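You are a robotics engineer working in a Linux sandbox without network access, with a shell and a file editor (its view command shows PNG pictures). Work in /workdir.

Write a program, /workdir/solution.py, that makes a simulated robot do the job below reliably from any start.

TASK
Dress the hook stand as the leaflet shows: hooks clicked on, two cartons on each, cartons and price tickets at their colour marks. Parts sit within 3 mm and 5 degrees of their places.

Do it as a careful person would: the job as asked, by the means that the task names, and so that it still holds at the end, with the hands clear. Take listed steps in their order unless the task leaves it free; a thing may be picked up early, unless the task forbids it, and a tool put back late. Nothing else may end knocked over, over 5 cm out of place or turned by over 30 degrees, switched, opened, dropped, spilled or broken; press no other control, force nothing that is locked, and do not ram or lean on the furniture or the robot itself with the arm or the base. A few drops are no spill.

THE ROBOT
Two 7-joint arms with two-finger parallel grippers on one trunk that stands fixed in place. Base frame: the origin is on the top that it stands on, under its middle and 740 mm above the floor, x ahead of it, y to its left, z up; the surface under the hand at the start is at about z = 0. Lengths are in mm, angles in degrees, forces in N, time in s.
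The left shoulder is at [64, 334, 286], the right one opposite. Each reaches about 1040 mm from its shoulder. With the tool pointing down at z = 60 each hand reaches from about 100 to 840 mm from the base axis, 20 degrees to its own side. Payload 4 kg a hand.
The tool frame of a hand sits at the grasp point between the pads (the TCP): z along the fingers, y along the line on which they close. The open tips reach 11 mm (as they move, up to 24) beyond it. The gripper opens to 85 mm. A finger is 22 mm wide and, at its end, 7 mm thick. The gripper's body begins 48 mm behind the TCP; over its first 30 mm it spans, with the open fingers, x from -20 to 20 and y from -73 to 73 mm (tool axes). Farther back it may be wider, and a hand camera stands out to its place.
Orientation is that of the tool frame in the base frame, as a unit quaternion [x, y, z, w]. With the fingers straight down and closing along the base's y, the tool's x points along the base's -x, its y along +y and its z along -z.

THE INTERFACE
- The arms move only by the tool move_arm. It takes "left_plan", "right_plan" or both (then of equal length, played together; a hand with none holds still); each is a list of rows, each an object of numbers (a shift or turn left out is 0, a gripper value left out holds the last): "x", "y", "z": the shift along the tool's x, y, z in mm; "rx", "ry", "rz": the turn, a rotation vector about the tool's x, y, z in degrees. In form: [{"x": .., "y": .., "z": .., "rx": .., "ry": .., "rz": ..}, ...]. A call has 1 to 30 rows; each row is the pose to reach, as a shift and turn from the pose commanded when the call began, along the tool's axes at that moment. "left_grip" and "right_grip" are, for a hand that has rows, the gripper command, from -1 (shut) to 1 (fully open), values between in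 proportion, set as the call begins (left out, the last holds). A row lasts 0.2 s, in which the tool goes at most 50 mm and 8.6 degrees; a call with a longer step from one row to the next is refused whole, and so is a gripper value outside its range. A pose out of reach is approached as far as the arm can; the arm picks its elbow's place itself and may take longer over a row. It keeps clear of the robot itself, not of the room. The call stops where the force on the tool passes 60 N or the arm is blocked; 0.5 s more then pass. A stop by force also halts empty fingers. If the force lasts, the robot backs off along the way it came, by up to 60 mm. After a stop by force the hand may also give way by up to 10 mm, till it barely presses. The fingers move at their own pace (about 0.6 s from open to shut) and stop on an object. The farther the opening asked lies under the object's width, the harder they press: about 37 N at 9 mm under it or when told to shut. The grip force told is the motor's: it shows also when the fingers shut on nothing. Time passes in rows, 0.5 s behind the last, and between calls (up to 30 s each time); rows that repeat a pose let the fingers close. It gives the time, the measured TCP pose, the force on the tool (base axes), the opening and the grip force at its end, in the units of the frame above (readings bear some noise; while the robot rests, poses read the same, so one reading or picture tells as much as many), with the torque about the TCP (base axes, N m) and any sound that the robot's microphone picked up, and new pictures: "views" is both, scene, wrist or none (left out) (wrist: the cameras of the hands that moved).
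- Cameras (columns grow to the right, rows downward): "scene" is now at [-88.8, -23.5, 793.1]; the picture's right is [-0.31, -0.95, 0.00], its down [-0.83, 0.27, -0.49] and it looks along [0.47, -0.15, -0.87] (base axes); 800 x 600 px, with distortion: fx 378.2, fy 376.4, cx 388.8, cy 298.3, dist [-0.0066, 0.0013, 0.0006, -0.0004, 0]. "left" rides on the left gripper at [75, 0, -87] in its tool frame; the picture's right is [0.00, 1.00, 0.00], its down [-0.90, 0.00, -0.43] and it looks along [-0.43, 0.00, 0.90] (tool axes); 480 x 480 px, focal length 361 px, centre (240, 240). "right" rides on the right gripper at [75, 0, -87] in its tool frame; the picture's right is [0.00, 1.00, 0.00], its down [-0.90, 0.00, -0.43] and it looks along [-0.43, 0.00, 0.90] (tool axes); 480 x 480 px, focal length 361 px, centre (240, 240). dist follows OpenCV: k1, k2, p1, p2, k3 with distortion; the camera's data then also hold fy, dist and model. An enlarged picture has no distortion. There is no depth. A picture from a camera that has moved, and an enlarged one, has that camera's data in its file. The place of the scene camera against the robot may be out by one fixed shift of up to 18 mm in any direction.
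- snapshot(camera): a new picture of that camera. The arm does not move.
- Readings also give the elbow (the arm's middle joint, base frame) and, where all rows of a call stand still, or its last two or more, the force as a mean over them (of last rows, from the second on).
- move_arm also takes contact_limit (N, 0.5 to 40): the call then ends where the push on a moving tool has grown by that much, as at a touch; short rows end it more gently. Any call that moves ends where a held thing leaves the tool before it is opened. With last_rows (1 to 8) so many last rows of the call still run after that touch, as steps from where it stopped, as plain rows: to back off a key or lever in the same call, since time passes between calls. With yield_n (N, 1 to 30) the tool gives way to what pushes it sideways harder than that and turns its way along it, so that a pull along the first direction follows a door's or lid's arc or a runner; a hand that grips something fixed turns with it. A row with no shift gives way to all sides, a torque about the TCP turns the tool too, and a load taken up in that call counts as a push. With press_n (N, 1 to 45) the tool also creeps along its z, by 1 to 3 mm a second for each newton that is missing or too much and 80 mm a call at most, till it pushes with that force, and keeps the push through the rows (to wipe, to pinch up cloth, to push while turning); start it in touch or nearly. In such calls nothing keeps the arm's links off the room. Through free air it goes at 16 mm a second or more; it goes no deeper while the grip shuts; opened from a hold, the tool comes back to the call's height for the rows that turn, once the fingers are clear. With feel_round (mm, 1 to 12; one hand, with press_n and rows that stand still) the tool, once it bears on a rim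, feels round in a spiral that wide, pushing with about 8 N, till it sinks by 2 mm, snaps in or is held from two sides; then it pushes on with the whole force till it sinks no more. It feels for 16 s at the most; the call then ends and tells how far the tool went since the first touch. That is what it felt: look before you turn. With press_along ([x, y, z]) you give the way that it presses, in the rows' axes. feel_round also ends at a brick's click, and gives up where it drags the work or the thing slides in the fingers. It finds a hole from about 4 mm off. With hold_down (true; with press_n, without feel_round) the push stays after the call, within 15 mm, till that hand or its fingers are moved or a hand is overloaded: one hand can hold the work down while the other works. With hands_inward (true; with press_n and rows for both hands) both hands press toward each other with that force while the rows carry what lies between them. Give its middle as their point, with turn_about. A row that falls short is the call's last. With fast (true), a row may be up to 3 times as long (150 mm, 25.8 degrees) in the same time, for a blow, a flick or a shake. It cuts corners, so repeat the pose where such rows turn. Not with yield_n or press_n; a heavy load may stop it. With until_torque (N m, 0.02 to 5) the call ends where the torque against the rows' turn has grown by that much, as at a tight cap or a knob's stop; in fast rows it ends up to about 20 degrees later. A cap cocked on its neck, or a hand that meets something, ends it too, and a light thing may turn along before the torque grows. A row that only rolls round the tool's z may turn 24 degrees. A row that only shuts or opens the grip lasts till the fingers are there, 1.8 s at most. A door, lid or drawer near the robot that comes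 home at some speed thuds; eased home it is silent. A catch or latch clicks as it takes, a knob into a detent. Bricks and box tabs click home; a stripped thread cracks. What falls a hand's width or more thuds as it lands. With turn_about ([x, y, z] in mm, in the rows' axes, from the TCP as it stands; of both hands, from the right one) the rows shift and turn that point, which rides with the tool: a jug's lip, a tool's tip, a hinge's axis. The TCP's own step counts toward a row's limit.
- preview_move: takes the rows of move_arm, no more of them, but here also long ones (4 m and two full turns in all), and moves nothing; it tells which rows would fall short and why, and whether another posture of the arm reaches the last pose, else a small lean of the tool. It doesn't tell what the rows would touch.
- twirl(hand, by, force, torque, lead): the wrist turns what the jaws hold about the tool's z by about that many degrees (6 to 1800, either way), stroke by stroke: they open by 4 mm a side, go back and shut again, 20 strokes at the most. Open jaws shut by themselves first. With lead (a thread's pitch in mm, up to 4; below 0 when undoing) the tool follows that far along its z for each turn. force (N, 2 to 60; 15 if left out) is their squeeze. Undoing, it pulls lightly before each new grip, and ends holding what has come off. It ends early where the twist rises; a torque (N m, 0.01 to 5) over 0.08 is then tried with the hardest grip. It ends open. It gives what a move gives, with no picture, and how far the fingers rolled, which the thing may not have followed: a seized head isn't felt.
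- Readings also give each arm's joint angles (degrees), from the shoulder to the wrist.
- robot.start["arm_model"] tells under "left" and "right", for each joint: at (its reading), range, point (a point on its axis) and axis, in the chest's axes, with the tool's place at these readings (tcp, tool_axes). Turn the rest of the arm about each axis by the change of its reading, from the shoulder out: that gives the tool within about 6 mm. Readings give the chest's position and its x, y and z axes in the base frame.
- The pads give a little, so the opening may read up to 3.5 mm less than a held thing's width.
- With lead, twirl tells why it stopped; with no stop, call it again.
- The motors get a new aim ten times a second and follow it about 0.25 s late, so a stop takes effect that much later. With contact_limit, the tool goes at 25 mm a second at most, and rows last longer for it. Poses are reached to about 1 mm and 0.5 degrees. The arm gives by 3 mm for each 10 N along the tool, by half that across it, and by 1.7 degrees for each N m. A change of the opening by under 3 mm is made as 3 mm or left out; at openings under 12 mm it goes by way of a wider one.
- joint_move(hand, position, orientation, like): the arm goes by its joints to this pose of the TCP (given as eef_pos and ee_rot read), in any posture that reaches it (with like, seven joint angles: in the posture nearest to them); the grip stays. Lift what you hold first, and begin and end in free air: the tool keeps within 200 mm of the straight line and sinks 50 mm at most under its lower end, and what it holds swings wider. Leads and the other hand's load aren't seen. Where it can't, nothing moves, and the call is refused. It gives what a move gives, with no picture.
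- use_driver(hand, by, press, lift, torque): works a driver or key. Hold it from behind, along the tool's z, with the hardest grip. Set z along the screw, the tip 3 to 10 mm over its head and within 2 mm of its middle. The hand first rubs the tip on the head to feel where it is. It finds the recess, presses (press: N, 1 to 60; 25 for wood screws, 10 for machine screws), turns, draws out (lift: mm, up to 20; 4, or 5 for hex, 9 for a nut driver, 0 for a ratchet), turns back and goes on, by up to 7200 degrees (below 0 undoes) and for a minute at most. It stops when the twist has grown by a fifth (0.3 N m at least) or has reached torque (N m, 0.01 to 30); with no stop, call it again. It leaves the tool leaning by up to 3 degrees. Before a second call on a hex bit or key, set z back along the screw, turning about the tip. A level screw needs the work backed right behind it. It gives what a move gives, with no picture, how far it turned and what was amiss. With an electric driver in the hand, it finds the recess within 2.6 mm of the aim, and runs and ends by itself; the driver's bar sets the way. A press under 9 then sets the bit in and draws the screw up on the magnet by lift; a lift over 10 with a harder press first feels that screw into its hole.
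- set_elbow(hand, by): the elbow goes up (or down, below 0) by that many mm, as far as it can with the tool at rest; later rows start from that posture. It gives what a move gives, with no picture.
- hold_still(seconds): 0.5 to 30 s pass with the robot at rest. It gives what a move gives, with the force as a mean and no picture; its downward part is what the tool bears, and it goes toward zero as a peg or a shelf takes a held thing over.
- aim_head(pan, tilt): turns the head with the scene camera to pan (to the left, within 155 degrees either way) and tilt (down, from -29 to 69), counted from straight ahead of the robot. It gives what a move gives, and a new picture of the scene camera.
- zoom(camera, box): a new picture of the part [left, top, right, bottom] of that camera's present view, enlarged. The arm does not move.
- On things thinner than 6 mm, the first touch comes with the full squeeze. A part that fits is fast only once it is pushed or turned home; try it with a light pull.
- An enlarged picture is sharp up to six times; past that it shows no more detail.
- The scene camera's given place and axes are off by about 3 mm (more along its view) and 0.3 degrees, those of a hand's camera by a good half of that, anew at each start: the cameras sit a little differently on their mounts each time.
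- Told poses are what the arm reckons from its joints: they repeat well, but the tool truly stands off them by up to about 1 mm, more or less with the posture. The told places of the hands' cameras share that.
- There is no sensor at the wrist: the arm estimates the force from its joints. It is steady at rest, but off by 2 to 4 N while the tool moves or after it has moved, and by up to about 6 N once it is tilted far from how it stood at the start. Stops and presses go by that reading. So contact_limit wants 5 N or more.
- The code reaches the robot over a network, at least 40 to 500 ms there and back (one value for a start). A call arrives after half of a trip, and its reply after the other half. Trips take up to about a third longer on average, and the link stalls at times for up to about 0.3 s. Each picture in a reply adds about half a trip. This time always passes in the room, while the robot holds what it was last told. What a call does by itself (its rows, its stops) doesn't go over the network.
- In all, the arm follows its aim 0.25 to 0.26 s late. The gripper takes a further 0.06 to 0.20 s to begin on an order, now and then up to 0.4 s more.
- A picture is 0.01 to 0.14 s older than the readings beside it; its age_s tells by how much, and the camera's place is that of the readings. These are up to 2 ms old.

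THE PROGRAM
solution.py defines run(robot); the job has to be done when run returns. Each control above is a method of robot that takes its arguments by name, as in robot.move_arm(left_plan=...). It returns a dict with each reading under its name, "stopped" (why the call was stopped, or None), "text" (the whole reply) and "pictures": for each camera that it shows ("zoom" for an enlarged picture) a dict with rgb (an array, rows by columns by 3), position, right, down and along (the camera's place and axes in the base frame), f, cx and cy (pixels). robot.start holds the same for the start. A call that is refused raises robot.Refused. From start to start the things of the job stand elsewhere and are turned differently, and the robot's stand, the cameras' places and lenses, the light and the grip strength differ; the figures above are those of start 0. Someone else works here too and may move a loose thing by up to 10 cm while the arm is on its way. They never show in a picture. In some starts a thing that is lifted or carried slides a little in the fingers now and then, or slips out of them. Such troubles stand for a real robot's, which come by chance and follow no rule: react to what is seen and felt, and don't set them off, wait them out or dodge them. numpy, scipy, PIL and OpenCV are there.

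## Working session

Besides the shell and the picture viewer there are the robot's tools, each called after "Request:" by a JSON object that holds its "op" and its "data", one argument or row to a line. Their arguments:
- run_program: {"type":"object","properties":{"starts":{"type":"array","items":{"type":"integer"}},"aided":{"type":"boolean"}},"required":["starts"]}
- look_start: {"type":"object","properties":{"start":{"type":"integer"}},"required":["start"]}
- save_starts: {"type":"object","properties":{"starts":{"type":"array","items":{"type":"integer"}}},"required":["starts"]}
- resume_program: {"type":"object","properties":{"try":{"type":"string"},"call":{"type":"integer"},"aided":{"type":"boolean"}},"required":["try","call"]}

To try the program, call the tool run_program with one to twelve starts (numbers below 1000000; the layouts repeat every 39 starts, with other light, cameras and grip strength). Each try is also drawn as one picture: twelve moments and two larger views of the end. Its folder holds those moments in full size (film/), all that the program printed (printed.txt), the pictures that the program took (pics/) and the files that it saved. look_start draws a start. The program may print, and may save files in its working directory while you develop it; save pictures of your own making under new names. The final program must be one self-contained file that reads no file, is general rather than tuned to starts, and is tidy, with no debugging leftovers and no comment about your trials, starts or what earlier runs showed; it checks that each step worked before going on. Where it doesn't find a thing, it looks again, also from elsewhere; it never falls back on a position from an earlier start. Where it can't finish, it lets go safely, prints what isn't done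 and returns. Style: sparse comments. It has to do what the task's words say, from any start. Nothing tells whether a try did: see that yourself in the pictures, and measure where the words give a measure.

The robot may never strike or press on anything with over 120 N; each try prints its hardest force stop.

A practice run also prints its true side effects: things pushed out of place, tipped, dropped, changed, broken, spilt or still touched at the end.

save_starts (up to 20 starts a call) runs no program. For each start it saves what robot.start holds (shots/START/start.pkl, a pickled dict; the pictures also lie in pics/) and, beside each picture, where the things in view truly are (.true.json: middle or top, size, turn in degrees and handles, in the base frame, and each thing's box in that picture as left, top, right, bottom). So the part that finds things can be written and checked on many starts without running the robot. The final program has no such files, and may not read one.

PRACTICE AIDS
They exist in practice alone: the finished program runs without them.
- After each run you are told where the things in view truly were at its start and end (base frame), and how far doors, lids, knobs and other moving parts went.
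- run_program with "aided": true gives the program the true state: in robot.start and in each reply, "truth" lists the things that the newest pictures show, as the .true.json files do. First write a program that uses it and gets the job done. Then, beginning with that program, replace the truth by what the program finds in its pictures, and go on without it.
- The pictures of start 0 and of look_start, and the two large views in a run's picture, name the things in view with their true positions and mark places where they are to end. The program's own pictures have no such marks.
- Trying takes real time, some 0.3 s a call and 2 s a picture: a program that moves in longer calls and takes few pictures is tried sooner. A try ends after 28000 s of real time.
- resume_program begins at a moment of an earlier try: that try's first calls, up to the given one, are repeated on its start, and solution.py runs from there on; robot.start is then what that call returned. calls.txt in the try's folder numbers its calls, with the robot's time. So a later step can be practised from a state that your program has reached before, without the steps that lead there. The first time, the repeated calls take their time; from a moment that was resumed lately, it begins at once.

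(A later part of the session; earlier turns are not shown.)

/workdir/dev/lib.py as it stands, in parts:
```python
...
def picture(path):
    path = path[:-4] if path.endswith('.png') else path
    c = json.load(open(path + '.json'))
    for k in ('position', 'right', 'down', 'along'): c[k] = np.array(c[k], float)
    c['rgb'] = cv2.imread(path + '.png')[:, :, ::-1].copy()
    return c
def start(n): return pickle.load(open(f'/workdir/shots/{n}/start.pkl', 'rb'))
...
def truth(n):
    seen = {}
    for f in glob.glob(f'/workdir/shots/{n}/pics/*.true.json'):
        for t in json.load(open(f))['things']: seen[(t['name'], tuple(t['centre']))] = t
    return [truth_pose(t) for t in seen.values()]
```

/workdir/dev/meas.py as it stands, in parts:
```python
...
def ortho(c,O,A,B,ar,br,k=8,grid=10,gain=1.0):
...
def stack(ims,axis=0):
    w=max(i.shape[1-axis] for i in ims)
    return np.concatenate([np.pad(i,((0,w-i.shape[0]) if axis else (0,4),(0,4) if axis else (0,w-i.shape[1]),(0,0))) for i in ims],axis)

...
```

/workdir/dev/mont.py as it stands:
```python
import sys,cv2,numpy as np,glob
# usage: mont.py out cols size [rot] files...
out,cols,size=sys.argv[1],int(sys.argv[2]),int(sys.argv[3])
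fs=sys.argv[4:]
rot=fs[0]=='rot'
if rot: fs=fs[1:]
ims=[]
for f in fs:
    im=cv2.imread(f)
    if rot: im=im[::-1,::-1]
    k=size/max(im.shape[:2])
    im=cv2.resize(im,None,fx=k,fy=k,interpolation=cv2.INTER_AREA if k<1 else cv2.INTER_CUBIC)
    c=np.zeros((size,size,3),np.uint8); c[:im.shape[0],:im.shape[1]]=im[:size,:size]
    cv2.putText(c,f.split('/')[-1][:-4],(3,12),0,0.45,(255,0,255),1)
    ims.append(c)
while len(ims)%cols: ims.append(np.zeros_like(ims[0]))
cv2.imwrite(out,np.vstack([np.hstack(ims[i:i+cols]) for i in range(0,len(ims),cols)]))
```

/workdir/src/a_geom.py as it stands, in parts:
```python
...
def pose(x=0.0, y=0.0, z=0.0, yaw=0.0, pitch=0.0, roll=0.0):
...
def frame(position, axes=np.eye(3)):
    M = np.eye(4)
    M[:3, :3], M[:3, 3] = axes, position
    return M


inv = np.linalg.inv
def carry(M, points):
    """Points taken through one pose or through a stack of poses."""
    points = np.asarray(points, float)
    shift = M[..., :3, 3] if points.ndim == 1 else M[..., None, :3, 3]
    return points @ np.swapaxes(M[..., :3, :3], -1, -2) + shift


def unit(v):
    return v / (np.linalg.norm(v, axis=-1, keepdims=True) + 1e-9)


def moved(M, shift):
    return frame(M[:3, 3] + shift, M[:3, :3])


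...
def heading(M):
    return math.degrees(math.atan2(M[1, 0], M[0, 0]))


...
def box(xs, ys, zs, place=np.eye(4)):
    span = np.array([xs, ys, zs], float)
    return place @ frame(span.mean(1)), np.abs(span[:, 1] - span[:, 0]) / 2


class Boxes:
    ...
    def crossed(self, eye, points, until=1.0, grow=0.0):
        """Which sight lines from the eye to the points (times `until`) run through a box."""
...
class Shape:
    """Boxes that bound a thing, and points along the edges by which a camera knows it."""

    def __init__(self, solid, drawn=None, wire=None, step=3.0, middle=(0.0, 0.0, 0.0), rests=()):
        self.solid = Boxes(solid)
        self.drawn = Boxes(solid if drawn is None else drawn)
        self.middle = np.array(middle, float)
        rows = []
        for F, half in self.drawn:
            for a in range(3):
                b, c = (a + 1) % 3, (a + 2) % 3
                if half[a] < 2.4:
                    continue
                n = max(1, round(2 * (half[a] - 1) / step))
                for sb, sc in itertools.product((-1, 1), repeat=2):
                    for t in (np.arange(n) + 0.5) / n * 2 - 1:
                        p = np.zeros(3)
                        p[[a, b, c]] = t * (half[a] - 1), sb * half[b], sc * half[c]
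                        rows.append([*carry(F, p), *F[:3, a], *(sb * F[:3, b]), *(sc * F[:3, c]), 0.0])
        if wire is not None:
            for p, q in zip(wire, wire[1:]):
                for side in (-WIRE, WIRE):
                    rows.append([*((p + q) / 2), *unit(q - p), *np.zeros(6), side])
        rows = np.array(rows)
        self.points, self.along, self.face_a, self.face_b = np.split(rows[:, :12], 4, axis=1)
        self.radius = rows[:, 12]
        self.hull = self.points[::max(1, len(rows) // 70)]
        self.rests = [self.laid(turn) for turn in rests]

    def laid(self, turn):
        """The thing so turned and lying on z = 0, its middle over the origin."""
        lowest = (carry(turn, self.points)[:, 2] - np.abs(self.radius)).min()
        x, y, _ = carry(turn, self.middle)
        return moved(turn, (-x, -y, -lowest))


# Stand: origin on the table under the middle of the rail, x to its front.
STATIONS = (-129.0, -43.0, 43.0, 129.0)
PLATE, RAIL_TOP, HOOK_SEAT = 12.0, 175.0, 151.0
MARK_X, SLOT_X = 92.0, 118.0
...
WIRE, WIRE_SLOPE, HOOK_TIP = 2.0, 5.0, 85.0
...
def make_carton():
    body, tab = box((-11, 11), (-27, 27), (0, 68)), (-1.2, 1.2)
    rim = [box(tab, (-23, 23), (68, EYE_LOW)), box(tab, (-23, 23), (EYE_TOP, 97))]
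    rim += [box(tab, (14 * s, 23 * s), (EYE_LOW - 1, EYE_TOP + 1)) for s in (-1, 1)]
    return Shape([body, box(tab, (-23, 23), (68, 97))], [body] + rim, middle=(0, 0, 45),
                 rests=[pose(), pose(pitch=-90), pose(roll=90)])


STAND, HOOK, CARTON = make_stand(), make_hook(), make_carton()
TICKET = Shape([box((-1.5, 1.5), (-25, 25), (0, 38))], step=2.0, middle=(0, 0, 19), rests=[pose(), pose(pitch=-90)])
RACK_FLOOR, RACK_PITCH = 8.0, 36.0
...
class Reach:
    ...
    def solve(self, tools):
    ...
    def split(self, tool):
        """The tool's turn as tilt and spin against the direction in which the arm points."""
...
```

View /tmp/m.png

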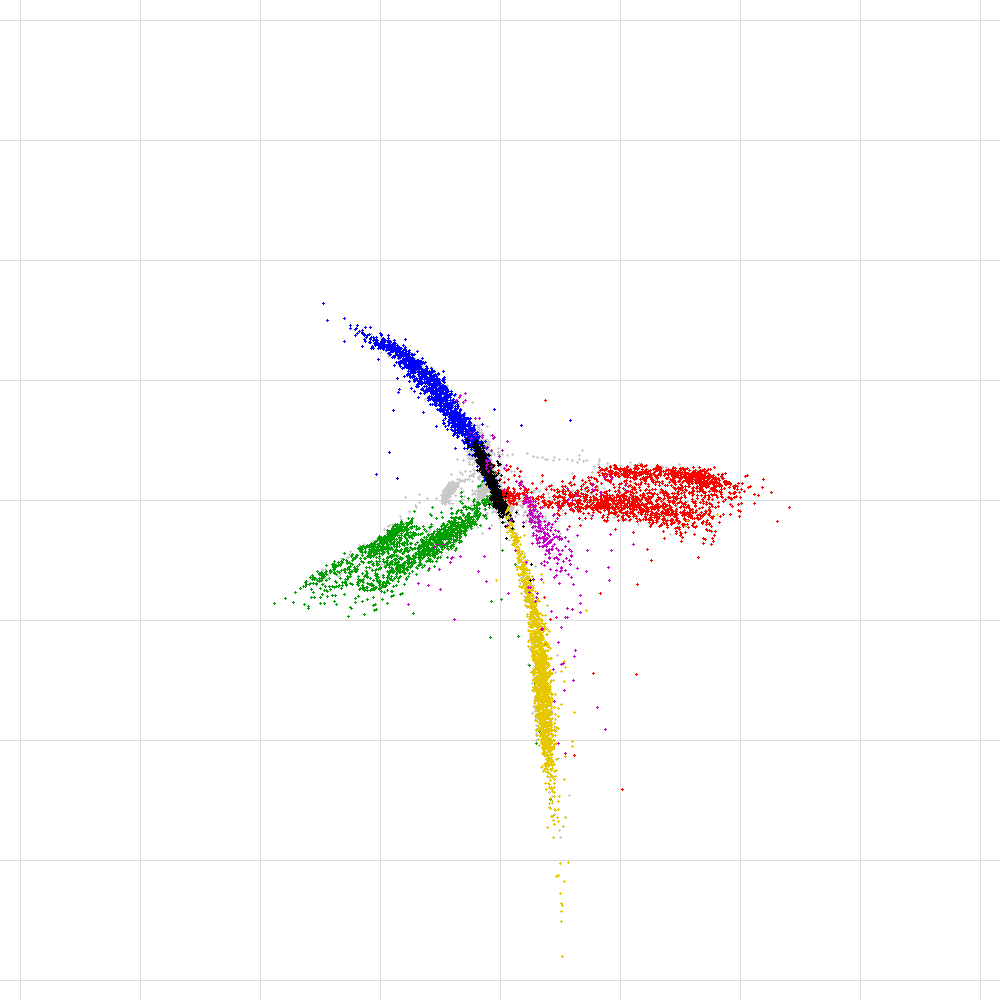

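```bash
cd /workdir && python3 dev/mont.py /tmp/m.png 2 900 shots/19/pics/000_scene.png shots/24/pics/000_scene.png shots/4/pics/000_scene.png shots/22/pics/000_scene.png; cat > /tmp/t.py <<'EOF'
import sys; sys.path.insert(0,'/workdir/dev')
from lib import *
for k,c,X in truth(19): print(k,c,np.round(X[:3,3]),round(heading(X)))
print(start(0)['arm_model']['right']['range'])
for n in range(26):
    s=start(n); print(n,np.round(s['left_joint angles']),np.round(s['right_joint angles']))
EOF
python3 /tmp/t.py
```

```text
carton red [ 357. -197.    0.] 99
carton red [180. 671.   0.] 176
ticket red [ 77. 507.   8.] -23
carton green [378. 564.   0.] -11
carton green [ 255. -307.    0.] -154
ticket green [143. 478.   8.] -23
carton blue [ 365. -280.    0.] -7
carton blue [244. 598.   0.] -53
ticket blue [ 43. 521.   8.] -23
carton yellow [275. 686.   0.] 136
carton yellow [ 262. -212.    0.] 129
ticket yellow [110. 493.   8.] -23
hook metal [ 253. -110.    1.] -2
hook metal [104. -37.   1.] -31
hook metal [  90. -145.    1.] -28
hook metal [241. 472.   1.] -17
[[-175.0, 175.0], [-126.0, 126.0], [-175.0, 175.0], [2.0, 145.0], [-175.0, 175.0], [-117.0, 117.0], [-175.0, 175.0]]
0 [ 46.  34.   7.  48.  -4.  98. 139.] [ -58.   25.   20.   83.   -9.   73. -100.]
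1 [ 37.  34. -14.  48.   8.  98. 133.] [ -16.    6.   22.   92.   -2.   83. -142.]
2 [ 38.  44.   3.  44.  -2.  93. 144.] [  -1.    8.   31.   97.   -4.   76. -147.]
3 [ 48.  33.  13.  49.  -7.  98. 141.] [   8.   12.   43.   94.   -8.   78. -144.]
4 [ 44.  32.   6.  52.  -3.  96. 140.] [ -35.   22.   10.   85.   -4.   73. -135.]
5 [ 34.  36. -24.  48.  14.  98. 128.] [  -3.    6.   32.   95.   -3.   80. -145.]
6 [ 45.  35.   3.  46.  -2.  99. 137.] [  -9.   24.   35.   80.  -14.   81. -136.]
7 [ 34.  44.  -9.  44.   6.  92. 140.] [ -20.   24.   27.   79.  -11.   79. -133.]
8 [ 42.  38. -10.  50.   6.  92. 130.] [ -15.   26.   30.   79.  -13.   79. -135.]
9 [ 45.  32.   7.  52.  -4.  96. 141.] [  -1.    7.   32.   94.   -4.   80. -147.]
10 [ 37.  35. -14.  48.   8.  98. 132.] [ -33.   25.   11.   82.   -5.   73. -136.]
11 [ 47.  37.   4.  43.  -2. 100. 136.] [  -6.    6.   30.   89.   -3.   85. -144.]
12 [ 39.  30.  -1.  55.   1.  95. 140.] [   2.    7.   33.   89.   -4.   85. -148.]
13 [ 49.  37.   7.  45.  -4.  98. 136.] [107. -44.  67. 104.  40.  95. 138.]
14 [ 47.  38.   2.  40.  -1. 101. 134.] [   6.    9.   35.  101.   -6.   72. -149.]
15 [ 47.  37.   4.  43.  -2. 100. 136.] [  -2.    2.   22.   95.   -1.   82. -155.]
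16 [ 47.  35.   7.  46.  -4.  99. 138.] [  20.   15.   48.   97.  -11.   74. -150.]
17 [ 34.  30. -12.  55.   6.  95. 136.] [ -42.    6.   33.   98.   -3.   76. -104.]
18 [ 27.  40. -16.  54.  10.  87. 140.] [  28.   16.   62.   84.  -14.   88. -147.]
19 [-83.   5.   8.  94.  -1.  82. -89.] [ 47.  38.   0.  52.  -0.  90. 133.]
20 [ 34.  45. -10.  43.   7.  92. 139.] [ -18.   17.   28.   79.   -8.   87. -135.]
21 [ 36.  32. -13.  51.   7.  97. 134.] [  -4.    6.   31.   93.   -3.   83. -145.]
22 [ 41.  32.  -1.  51.   1.  97. 138.] [   0.   17.   38.   84.  -10.   82. -142.]
23 [ 36.  32. -13.  51.   7.  97. 134.] [  -1.   13.   34.   93.   -7.   77. -144.]
24 [ 34.  30. -12.  55.   6.  95. 136.] [ -30.   22.   16.   80.   -6.   79. -134.]
25 [ 48.  32.  13.  52.  -7.  97. 143.] [  -8.    5.   27.   94.   -2.   81. -144.]
```

View /tmp/m.png

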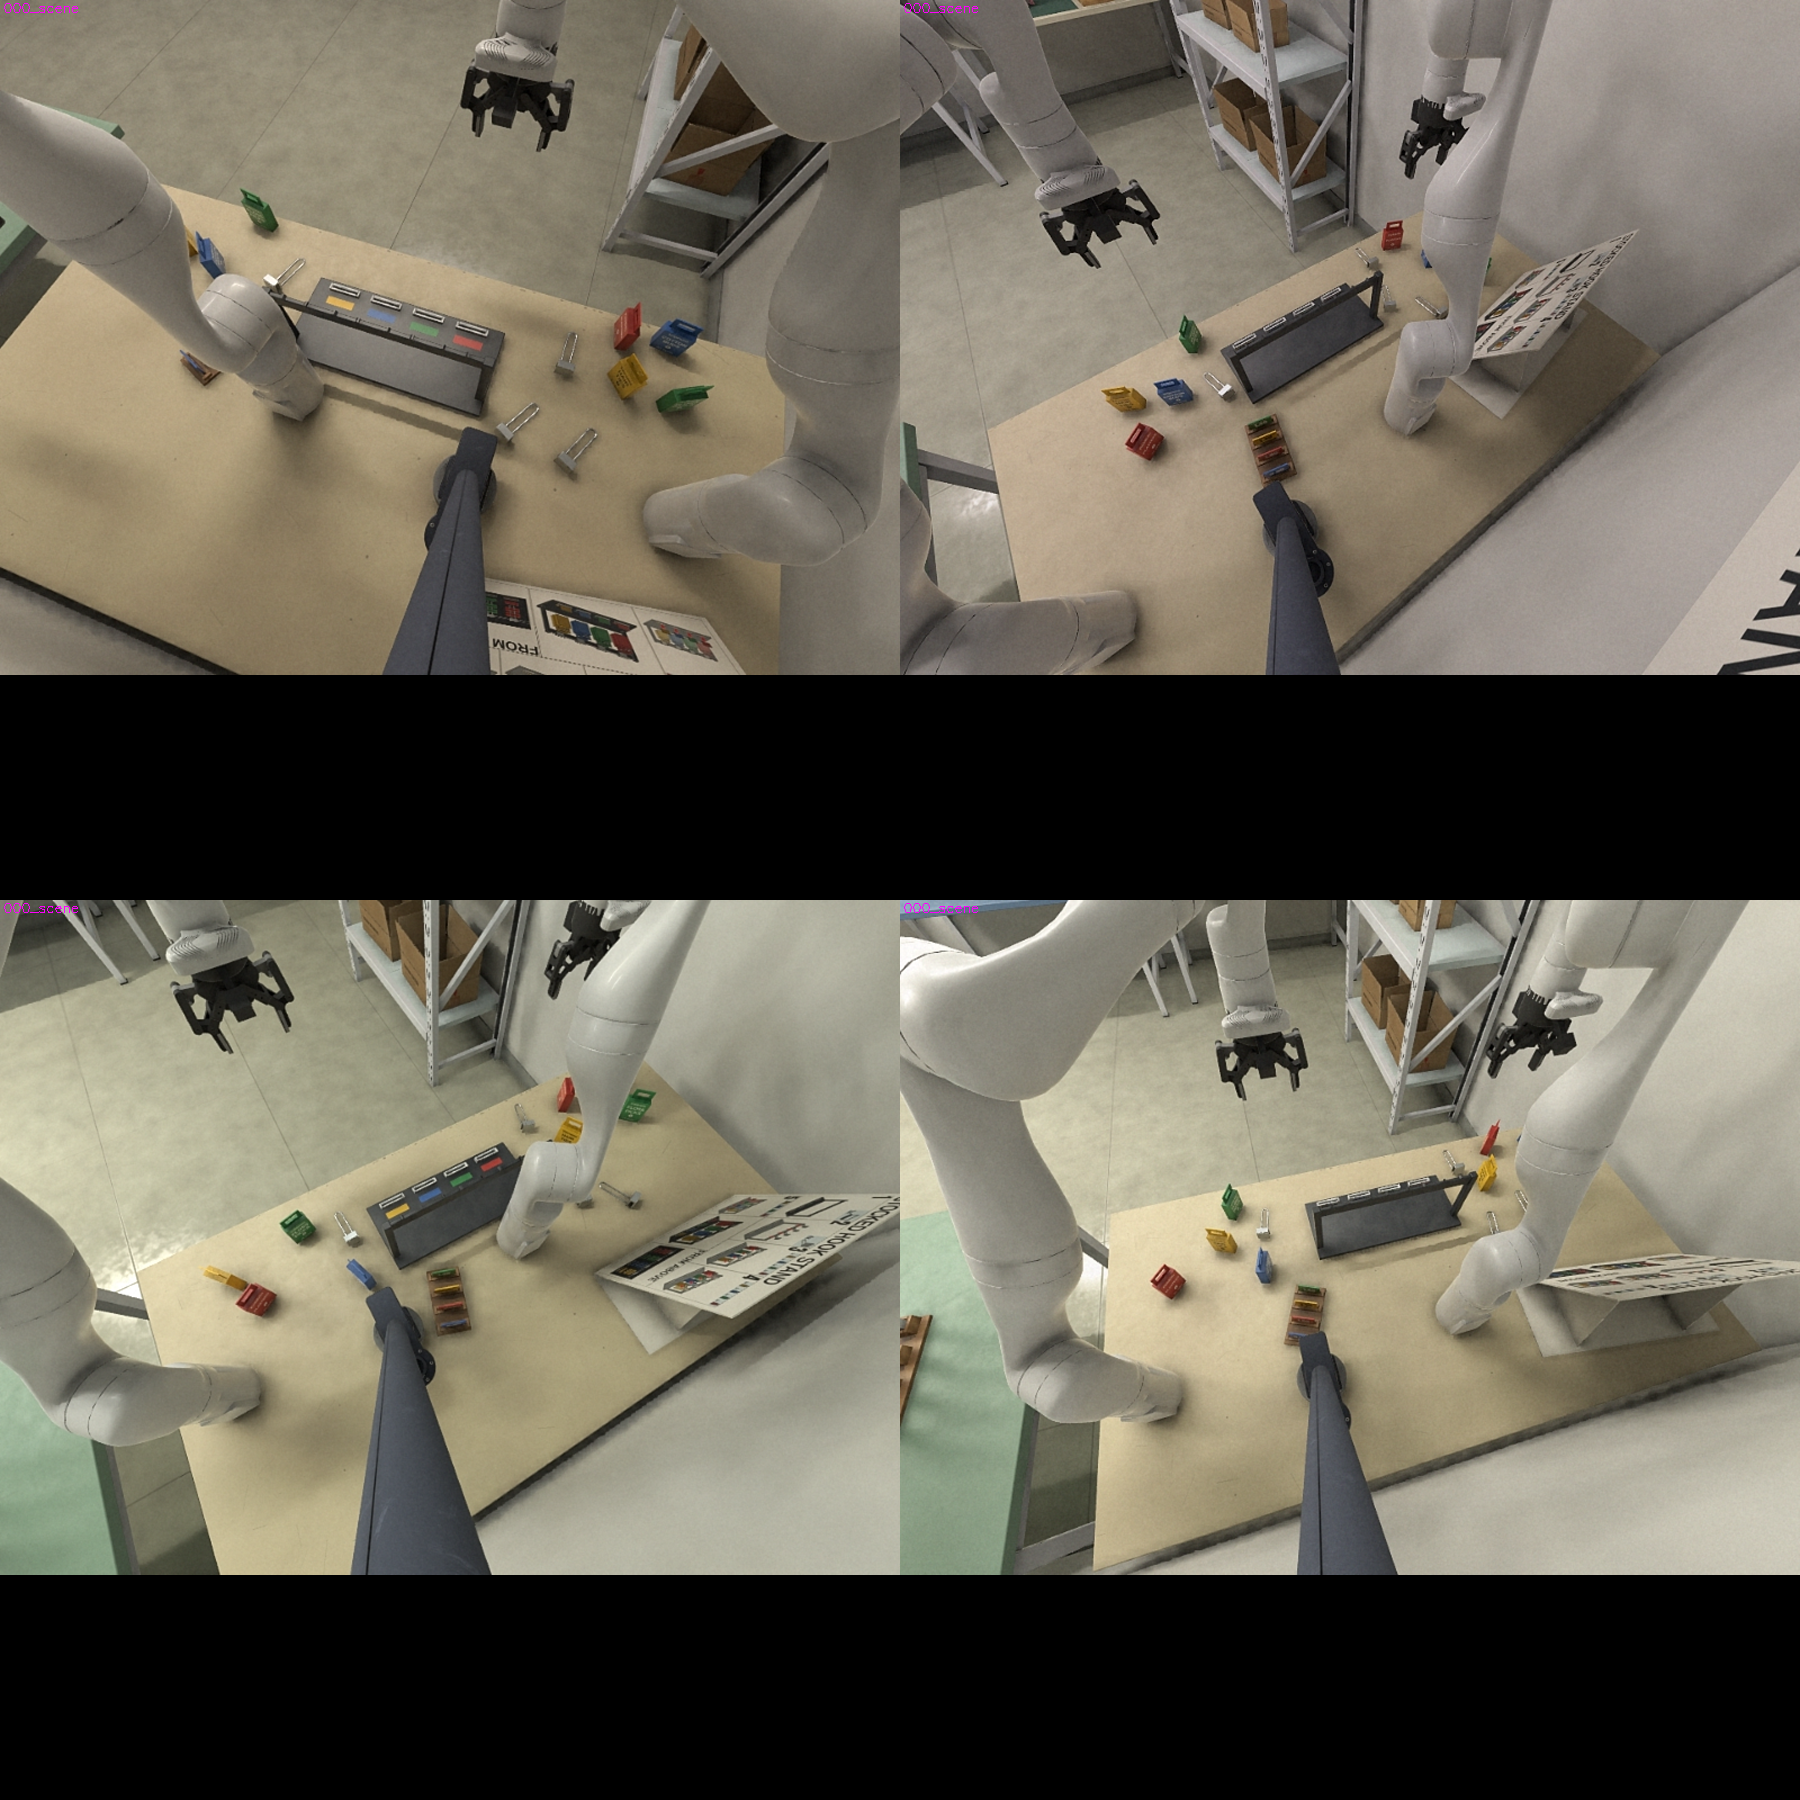

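```bash
cd /workdir && cat > /tmp/t.py <<'EOF'
import sys; sys.path.insert(0,'/workdir/dev')
from lib import *
import meas
ims=[]
for n,S in ((19,(155,200)),(24,(255,-300))):
    c=start(n)['pictures']['scene']
    if n==24:
        S=(305,-300)
    ims.append(meas.ortho(c,(S[0],S[1],0),(0,-1,0),(1,0,0),(-900,900),(-800,500),k=0.5,grid=100))
    ims.append(meas.ortho(c,(S[0],S[1],-740),(0,-1,0),(1,0,0),(-500,1300),(-200,1100),k=0.5,grid=100))
cv2.imwrite('/tmp/m.png',meas.stack([meas.stack(ims[:2],1),meas.stack(ims[2:],1)]))
EOF
python3 /tmp/t.py
```

```text
(no output)
```

View /tmp/m.png

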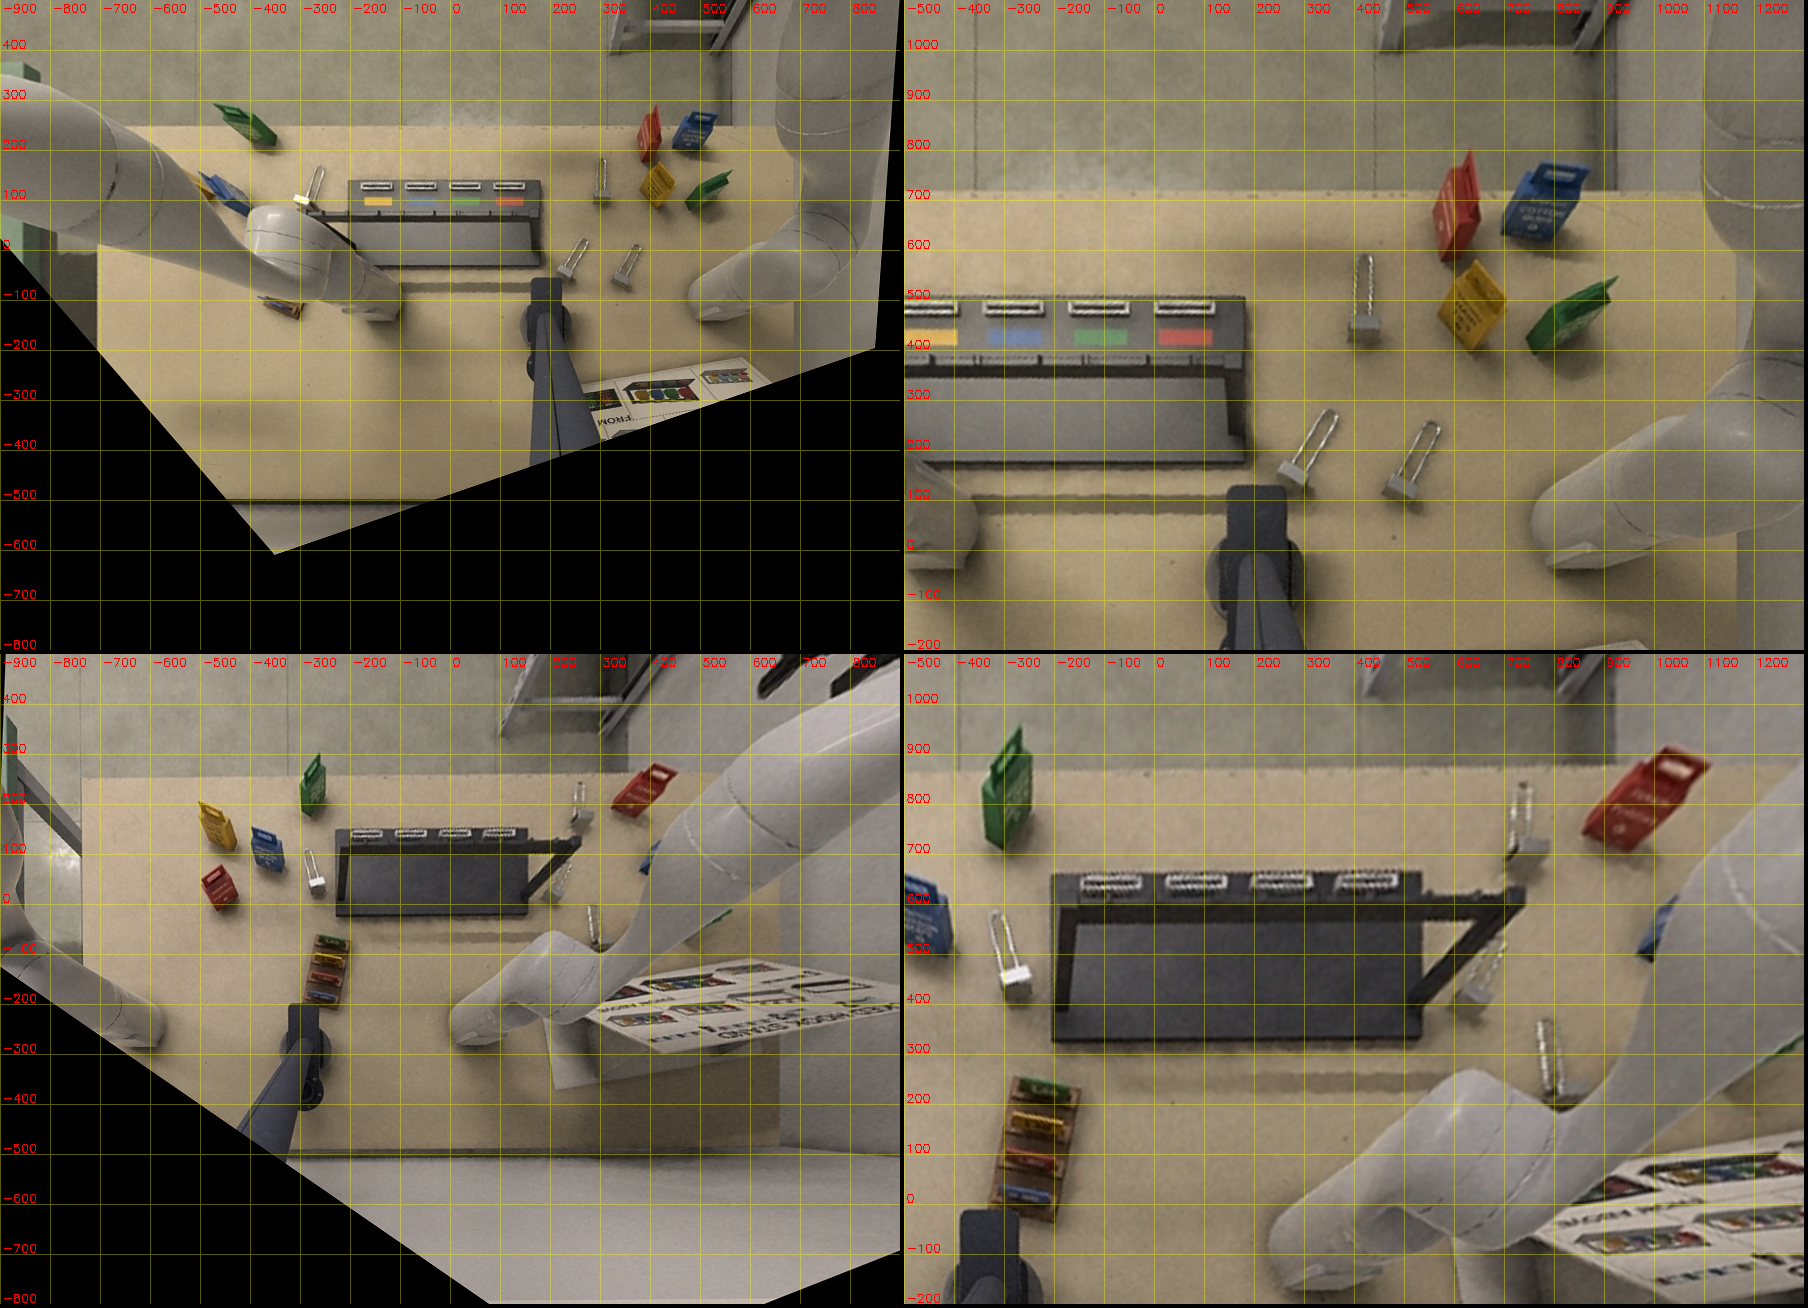

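```bash
cd /workdir && cat > src/b_sight.py <<'EOF'
# ---------------------------------------------------------------- seeing

# Direction of each paint in log-chroma, counted from the table's colour, and how far out it begins.
HUES = {"red": (-2, 0.3), "green": (-156, 0.2), "blue": (122, 0.36), "yellow": (-80, 0.28)}
NOTHING = Boxes([])
CORNERS = np.array(list(itertools.product((-1, 1), repeat=3)), float)
Fit = namedtuple("Fit", "X support seen fill")


def ramp(value, low, high):
    return np.clip((value - low) / (high - low), 0, 1)


def camera_of(picture):
    axes = np.stack([picture["right"], picture["down"], picture["along"]], 1)
    return frame(picture["position"], Rotation.from_matrix(axes).as_matrix())


def twist(d):
    return frame(d[:3], Rotation.from_rotvec(d[3:6], degrees=True).as_matrix())


def sample(image, uv):
    flat = (uv.reshape(len(uv), -1, 2) - 0.5).astype(np.float32)
    return cv2.remap(image, flat, None, cv2.INTER_LINEAR).reshape(uv.shape[:-1] + image.shape[2:])


class View:
    """A picture with its camera's pose, the paints in it and the hand that hides part of it."""

    def __init__(self, picture, camera, balance=None, hand=np.zeros((0, 4))):
        self.camera, self.hand = camera, hand
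        self.focal = np.array([picture["f"], picture.get("fy", picture["f"])], float)
        self.centre = np.array([picture["cx"], picture["cy"]], float)
        self.rgb = picture["rgb"].astype(np.float32)
        if picture.get("dist") is not None:
            K = np.array([[self.focal[0], 0, self.centre[0]], [0, self.focal[1], self.centre[1]], [0, 0, 1]])
            self.rgb = cv2.undistort(self.rgb, K, np.array(picture["dist"], float))
        self.size = np.array(self.rgb.shape[1::-1])
        r, g, b = cv2.split(np.log(cv2.GaussianBlur(self.rgb, (0, 0), 0.8) + 4))
        tones = np.dstack([r - g, b - g, g])
        self.balance = self.table_tone(tones) if balance is None else balance
        self.u, self.v, self.light = cv2.split(tones - self.balance)
        self.paints = {}

    def table_tone(self, tones):
        """The commonest tone on the top round the robot."""
        rows, columns = np.mgrid[0:self.size[1]:4, 0:self.size[0]:4].reshape(2, -1)
        x, y, _ = self.ground(np.stack([columns, rows], 1)).T
        tones = tones[rows, columns]
        tones = tones[(np.abs(x - 150) < 300) & (np.abs(y) < 800) & (tones[:, 2] > math.log(60))]
        counts, us, vs = np.histogram2d(tones[:, 0], tones[:, 1], bins=100, range=[[-1, 1], [-1, 1]])
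        i, j = np.unravel_index(cv2.GaussianBlur(counts, (0, 0), 1).argmax(), counts.shape)
        near = np.hypot(tones[:, 0] - us[i] - 0.01, tones[:, 1] - vs[j] - 0.01) < 0.05
        return np.median(tones[near], axis=0)

    def toward(self, angle):
        c, s = math.cos(math.radians(angle)), math.sin(math.radians(angle))
        return self.u * c + self.v * s, np.abs(self.v * c - self.u * s)

    def paint(self, name):
        if name not in self.paints:
            if name in HUES:
                along, across = self.toward(HUES[name][0])
                share = ramp(along - 1.2 * across, HUES[name][1] - 0.1, HUES[name][1] + 0.06)
            elif name == "stand":
                share = 1 - self.paint("table")
            else:
                along, across = self.toward(112)
                if name == "table":
                    share = ramp(along, 0.08, 0.04) * ramp(along, -0.24, -0.16) * ramp(across, 0.09, 0.05)
                else:
                    share = ramp(along, 0.04, 0.09) * ramp(along, 0.4, 0.3) * ramp(across, 0.13, 0.08)
                share = share * ramp(self.light, -1.5, -1.1)
            self.paints[name] = share.astype(np.float32)
        return self.paints[name]

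    @property
    def eye(self):
        return self.camera[:3, 3]

    def project(self, points):
        local = (points - self.eye) @ self.camera[:3, :3]
        depth = np.maximum(local[..., 2], 1.0)
        return self.centre + self.focal * local[..., :2] / depth[..., None], depth

    def ground(self, uv, z=0.0):
        flat = (uv - self.centre) / self.focal
        ray = flat @ self.camera[:3, :2].T + self.camera[:3, 2]
        return self.eye + ray * ((z - self.eye[2]) / np.minimum(ray[..., 2:], -1e-3))

    def shows(self, points, blocks=NOTHING, border=6):
        """Which points lie in the picture with neither the hand nor a block before them."""
        uv, depth = self.project(points)
        ok = np.all((uv > border) & (uv < self.size - border), axis=1) & (depth > 20)
        ok[ok] = ~blocks.crossed(self.eye, points[ok], 0.995, -0.4)
        way, balls = points[ok] - self.eye, self.hand[:, :3] - self.eye
        nearest = np.clip(balls @ unit(way).T, 0, np.linalg.norm(way, axis=1))
        miss = (balls ** 2).sum(1)[:, None] - 2 * nearest * (balls @ unit(way).T) + nearest ** 2
        ok[ok] = ~(miss < (self.hand[:, 3:] - 0.6) ** 2).any(0)
        return ok

    def outline(self, boxes, wire=None):
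        """Polygons in the picture that together cover these boxes and this wire."""
        polygons = []
        for F, half in boxes:
            uv, depth = self.project(carry(F, CORNERS * half))
            if depth.min() > 20:
                polygons.append(cv2.convexHull(uv.astype(np.float32))[:, 0])
        if wire is not None:
            aside = WIRE * unit(np.cross(np.gradient(wire, axis=0), wire - self.eye))
            polygons.append(self.project(np.vstack([wire + aside, (wire - aside)[::-1]]))[0])
        return polygons

    def mask(self, polygons, corner=(0, 0), size=None):
        image = np.zeros(tuple((self.size if size is None else size)[::-1]), np.uint8)
        for polygon in polygons:
            cv2.fillPoly(image, [np.int32(np.clip(polygon - corner - 0.5, -9000, 9000) * 16)], 1, shift=4)
        return image

    def edges(self, shape, X, paint, reach, blocks):
        """For each visible point on the shape's edges, the picture's edges within `reach` mm across it."""
        eye = carry(inv(X), self.eye)
        sight = unit(shape.points - eye)
        facing = [(face * sight).sum(1) < -0.04 for face in (shape.face_a, shape.face_b)]
        aside = unit(np.cross(shape.along, sight))
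        round_ = shape.radius != 0
        aside *= np.sign(np.where(round_, shape.radius, ((shape.face_a + shape.face_b) * aside).sum(1)))[:, None]
        points = shape.points + aside * np.abs(shape.radius)[:, None]
        keep = (facing[0] | facing[1] | round_) & (np.abs((shape.along * sight).sum(1)) < 0.95)
        keep[keep] = ~shape.drawn.crossed(eye, points[keep], 0.997, -0.3)
        keep[keep] = self.shows(carry(X, points[keep]), blocks)
        if keep.sum() < 4:
            return None
        points, aside, along = points[keep], aside[keep], shape.along[keep]
        outer = ~(facing[0] & facing[1])[keep] & ~shape.drawn.crossed(eye, points + 1.2 * aside, 9.0)
        P, along, aside = carry(X, points), along @ X[:3, :3].T, aside @ X[:3, :3].T
        uv = self.project(P)[0]
        tangent = unit(self.project(P + along)[0] - uv)
        normal = tangent[:, ::-1] * (-1, 1)
        scale = ((self.project(P + aside)[0] - uv) * normal).sum(1)
        normal, scale = normal * np.sign(scale)[:, None], np.abs(scale)
        n = math.ceil(2 * (reach * np.median(scale) + 1)) + 5
        steps = np.arange(-n, n + 1) / 2
        taps = uv[:, None] + steps[:, None] * normal[:, None]
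        colour = sum(sample(self.rgb, taps + t * tangent[:, None]) for t in (-1.3, 0, 1.3)) / 3
        slope = np.sqrt(((colour[:, 6:-2] - colour[:, 2:-6]) ** 2).mean(2))
        own = sample(self.paint(paint), taps)
        inside, outside = own[:, :-8], own[:, 8:]
        if paint in HUES:
            gate = np.where(outer[:, None], inside * (1 - outside), 0.5 * inside * outside)
        else:
            table = sample(self.paint("table"), taps)
            gate = np.where(outer[:, None], 0.45 + 0.55 * table[:, 8:] - 0.45 * table[:, :-8] * table[:, 8:], 0.6)
        left, middle, right = slope[:, :-2], slope[:, 1:-1], slope[:, 2:]
        strength = ((middle > left) & (middle >= right)) * ramp(middle, 3, 7) * middle / (middle + 10) * gate[:, 1:-1]
        offset = steps[5:-5] + 0.25 * np.clip((right - left) / np.maximum(2 * middle - left - right, 1e-3), -1, 1)
        best = np.argsort(-strength, axis=1)[:, :5]
        offset, strength = (np.take_along_axis(a, best, 1) for a in (offset, strength))
        return P, aside, offset / scale[:, None], strength, np.hypot(0.35 / scale, 0.25), outer

    def fill(self, shape, X, paint, blocks):
        """Own paint less bare table over the shape's visible faces."""
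        points = carry(X, shape.inner)
        points = points[self.shows(points, blocks)]
        if not len(points):
            return np.zeros(0)
        uv = self.project(points)[0]
        return sample(self.paint(paint), uv) - sample(self.paint("table"), uv)


def levers(F, points, ways):
    """How far the points go along their ways for each mm and degree of a twist in the frame F."""
    return np.hstack([ways @ F[:3, :3], np.radians(np.cross(points - F[:3, 3], ways) @ F[:3, :3])])


def fit(shape, paint, X, views, spread, reach=5.0, about=None, blocks=NOTHING, mount=None):
    """The pose near X (within `spread`, as a twist in the frame `about`) that lays the shape's edges on
    those in the views. With `mount`, the spread of the camera's seat, the views' cameras are set right too."""
    F = frame(carry(X, shape.middle)) if about is None else about
    prior = 1 / np.array([*spread, *(mount or ())], float) ** 2
    total, start, cameras = np.zeros(len(prior)), X, [view.camera for view in views]
    while True:
        found = [(view, view.edges(shape, X, paint, max(reach, 2.0), blocks)) for view in views]
        found = [(view, e) for view, e in found if e is not None]
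        if not found:
            return Fit(X, 0.0, 0, 0.0)
        offset, strength, noise, outer = (np.concatenate([e[i] for _, e in found]) for i in range(2, 6))
        if reach < 0.6:
            break
        J = np.vstack([np.hstack([levers(F, *e[:2])] + [-levers(view.camera, *e[:2])] * bool(mount))
                       for view, e in found])
        share = min(1.0, 40 * len(found) / len(J))
        step = np.zeros(len(prior))
        for width in (0.8, 0.7, 0.6, 0.5, 0.45):
            sigma = np.hypot(width * reach, noise)
            pull = strength * np.exp(-0.5 * ((offset - (J @ step)[:, None]) / sigma[:, None]) ** 2)
            mass = pull.sum(1)
            weight = share * mass / (mass + 0.25) / np.hypot(0.25 * reach, noise) ** 2
            target = (pull * offset).sum(1) / (mass + 1e-9)
            step = np.linalg.solve(J.T @ (J * weight[:, None]) + np.diag(prior), J.T @ (weight * target) - prior * total)
        total += step
        X = F @ twist(total) @ inv(F) @ start
        if mount:
            for view, camera in zip(views, cameras):
                view.camera = camera @ twist(total[6:])
        reach *= 0.55
    met = ((strength > 0.2) & (np.abs(offset) < 0.4 + 2 * noise[:, None])).any(1)
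    fill = np.concatenate([view.fill(shape, X, paint, blocks) for view, _ in found])
    return Fit(X, met[outer].sum() / max(outer.sum(), 8), int(outer.sum()), fill.mean() if len(fill) else 0.0)


def match(shape, paint, view, poses, radius, hidden=None, count=3):
    """Slide each pose's silhouette over the paint, up to `radius` mm each way; the best poses first."""
    own, table = view.paint(paint), view.paint("table")
    evidence = np.dstack([own - table, own]) * (1 if hidden is None else 1 - hidden[..., None])
    results = []
    for X in poses:
        polygons = view.outline(shape.drawn.at(X), None if shape.wire is None else carry(X, shape.wire))
        middle = carry(X, shape.middle)
        uv, depth = view.project(middle)
        if not polygons or depth < 60:
            continue
        corners = np.vstack(polygons)
        rim, span = max(2, round(3 * view.focal[0] / depth)), int(radius * view.focal[0] / depth) + 1
        low = np.floor(corners.min(0)).astype(int) - rim - 1
        size = np.ceil(corners.max(0)).astype(int) + rim + 2 - low
        if size.max() > 900:
            continue
        body = view.mask(polygons, low, size)
        ring = cv2.dilate(body, np.ones((2 * rim + 1,) * 2, np.uint8)) - body
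        stencil = np.dstack([body / max(body.sum(), 1), ring / -max(float(ring.sum()), 1)]).astype(np.float32)
        window = cv2.warpAffine(evidence, np.float32([[1, 0, span - low[0]], [0, 1, span - low[1]]]),
                                tuple(int(s) for s in size + 2 * span), flags=cv2.INTER_NEAREST)
        _, score, _, at = cv2.minMaxLoc(cv2.matchTemplate(window, stencil, cv2.TM_CCORR))
        results.append((score, moved(X, view.ground(uv + at - span, middle[2]) - middle)))
    best = []
    for score, X in sorted(results, key=lambda r: -r[0]):
        if len(best) < count and all(shape.differs(X, other) > 14 for _, other in best):
            best.append((score, X))
    return best
EOF
python3 - <<'EOF'
import re
p='/workdir/src/a_geom.py'
s=open(p).read()
s=s.replace('''    def __init__(self, solid, drawn=None, wire=None, step=3.0, middle=(0.0, 0.0, 0.0), rests=()):
        self.solid = Boxes(solid)
        self.drawn = Boxes(solid if drawn is None else drawn)
        self.middle = np.array(middle, float)
        rows = []
        for F, half in self.drawn:
''','''    def __init__(self, solid, drawn=None, wire=None, step=3.0, middle=(0.0, 0.0, 0.0), rests=(), two_faced=False):
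        self.solid, self.wire = Boxes(solid), wire
        self.drawn = Boxes(solid if drawn is None else drawn)
        self.middle = np.array(middle, float)
        self.twins = [pose(), pose(yaw=180)] if two_faced else [pose()]
        rows, inner = [], []
        for F, half in self.drawn:
            ticks = [np.linspace(-0.75, 0.75, 2 + int(h / step / 2)) * h if h > 4 else [0] for h in half]
            inner += list(carry(F, list(itertools.product(*ticks))))
''')
s=s.replace('''        self.hull = self.points[::max(1, len(rows) // 70)]
''','''        self.hull, self.inner = self.points[::max(1, len(rows) // 70)], np.array(inner)
''')
s=s.replace('''        return moved(turn, (-x, -y, -lowest))
''','''        return moved(turn, (-x, -y, -lowest))

    def differs(self, A, B):
        """How far the thing's edges move from one pose to the other."""
        return min(np.linalg.norm(carry(A @ twin, self.hull) - carry(B, self.hull), axis=1).max() for twin in self.twins)
''')
s=s.replace('''rests=[pose(), pose(pitch=-90), pose(roll=90)])''','''rests=[pose(), pose(pitch=-90), pose(roll=90)], two_faced=True)''')
s=s.replace('''TICKET = Shape([box((-1.5, 1.5), (-25, 25), (0, 38))], step=2.0, middle=(0, 0, 19), rests=[pose(), pose(pitch=-90)])''','''TICKET = Shape([box((-1.5, 1.5), (-25, 25), (0, 38))], step=2.0, middle=(0, 0, 19), rests=[pose(), pose(pitch=-90)],
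               two_faced=True)''')
open(p,'w').write(s)
EOF
cat >> dev/lib.py <<'EOF'
def draw(view, items, k=2, rot=False, blocks=None):
    """items: (shape, X, bgr)"""
    im = cv2.resize(np.clip(view.rgb[:, :, ::-1], 0, 255).astype(np.uint8), None, fx=k, fy=k, interpolation=cv2.INTER_CUBIC)
    for shape, X, col in items:
        e = view.edges(shape, X, 'metal', 1, blocks or NOTHING)
        if e is None: continue
        for (u, v), o in zip(view.project(e[0])[0] * k, e[5]):
            cv2.circle(im, (int((u - .5) * 16), int((v - .5) * 16)), 14 if o else 8, col, -1, cv2.LINE_AA, 4)
    return im[::-1, ::-1].copy() if rot else im
def classes(view):
    col = dict(table=(120, 160, 180), metal=(255, 255, 255), red=(0, 0, 255), green=(0, 200, 0), blue=(255, 80, 0), yellow=(0, 230, 255))
    return np.clip(sum(view.paint(k)[..., None] * np.array(c) for k, c in col.items()), 0, 255).astype(np.uint8)
def grid(ims, cols, path='/tmp/m.png'):
    h, w = max(i.shape[0] for i in ims), max(i.shape[1] for i in ims)
    ims = [np.pad(i, ((0, h - i.shape[0]), (0, w - i.shape[1]), (0, 0))) for i in ims]
    while len(ims) % cols: ims.append(ims[0] * 0)
    cv2.imwrite(path, np.vstack([np.hstack(ims[i:i + cols]) for i in range(0, len(ims), cols)]))
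def six(X):
    return np.round([*X[:3, 3], *Rotation.from_matrix(X[:3, :3]).as_euler('ZYX', degrees=True)], 1).tolist()
np.set_printoptions(suppress=True, linewidth=200)
EOF
cat > /tmp/t.py <<'EOF'
import sys; sys.path.insert(0,'/workdir/dev')
from lib import *
ims=[]
for n,cam in ((1,'right'),(12,'right'),(20,'right'),(9,'right'),(14,'right'),(16,'left')):
    p=start(n)['pictures'][cam]; v=View(p,camera_of(p))
    ims+=[p['rgb'][:,:,::-1],classes(v)]
for n in (12,19):
    p=start(n)['pictures']['scene']; v=View(p,camera_of(p))
    ims+=[p['rgb'][60:540,100:580,::-1],classes(v)[60:540,100:580]]
grid(ims,4)
EOF
python3 /tmp/t.py
```

```text
(no output)
```

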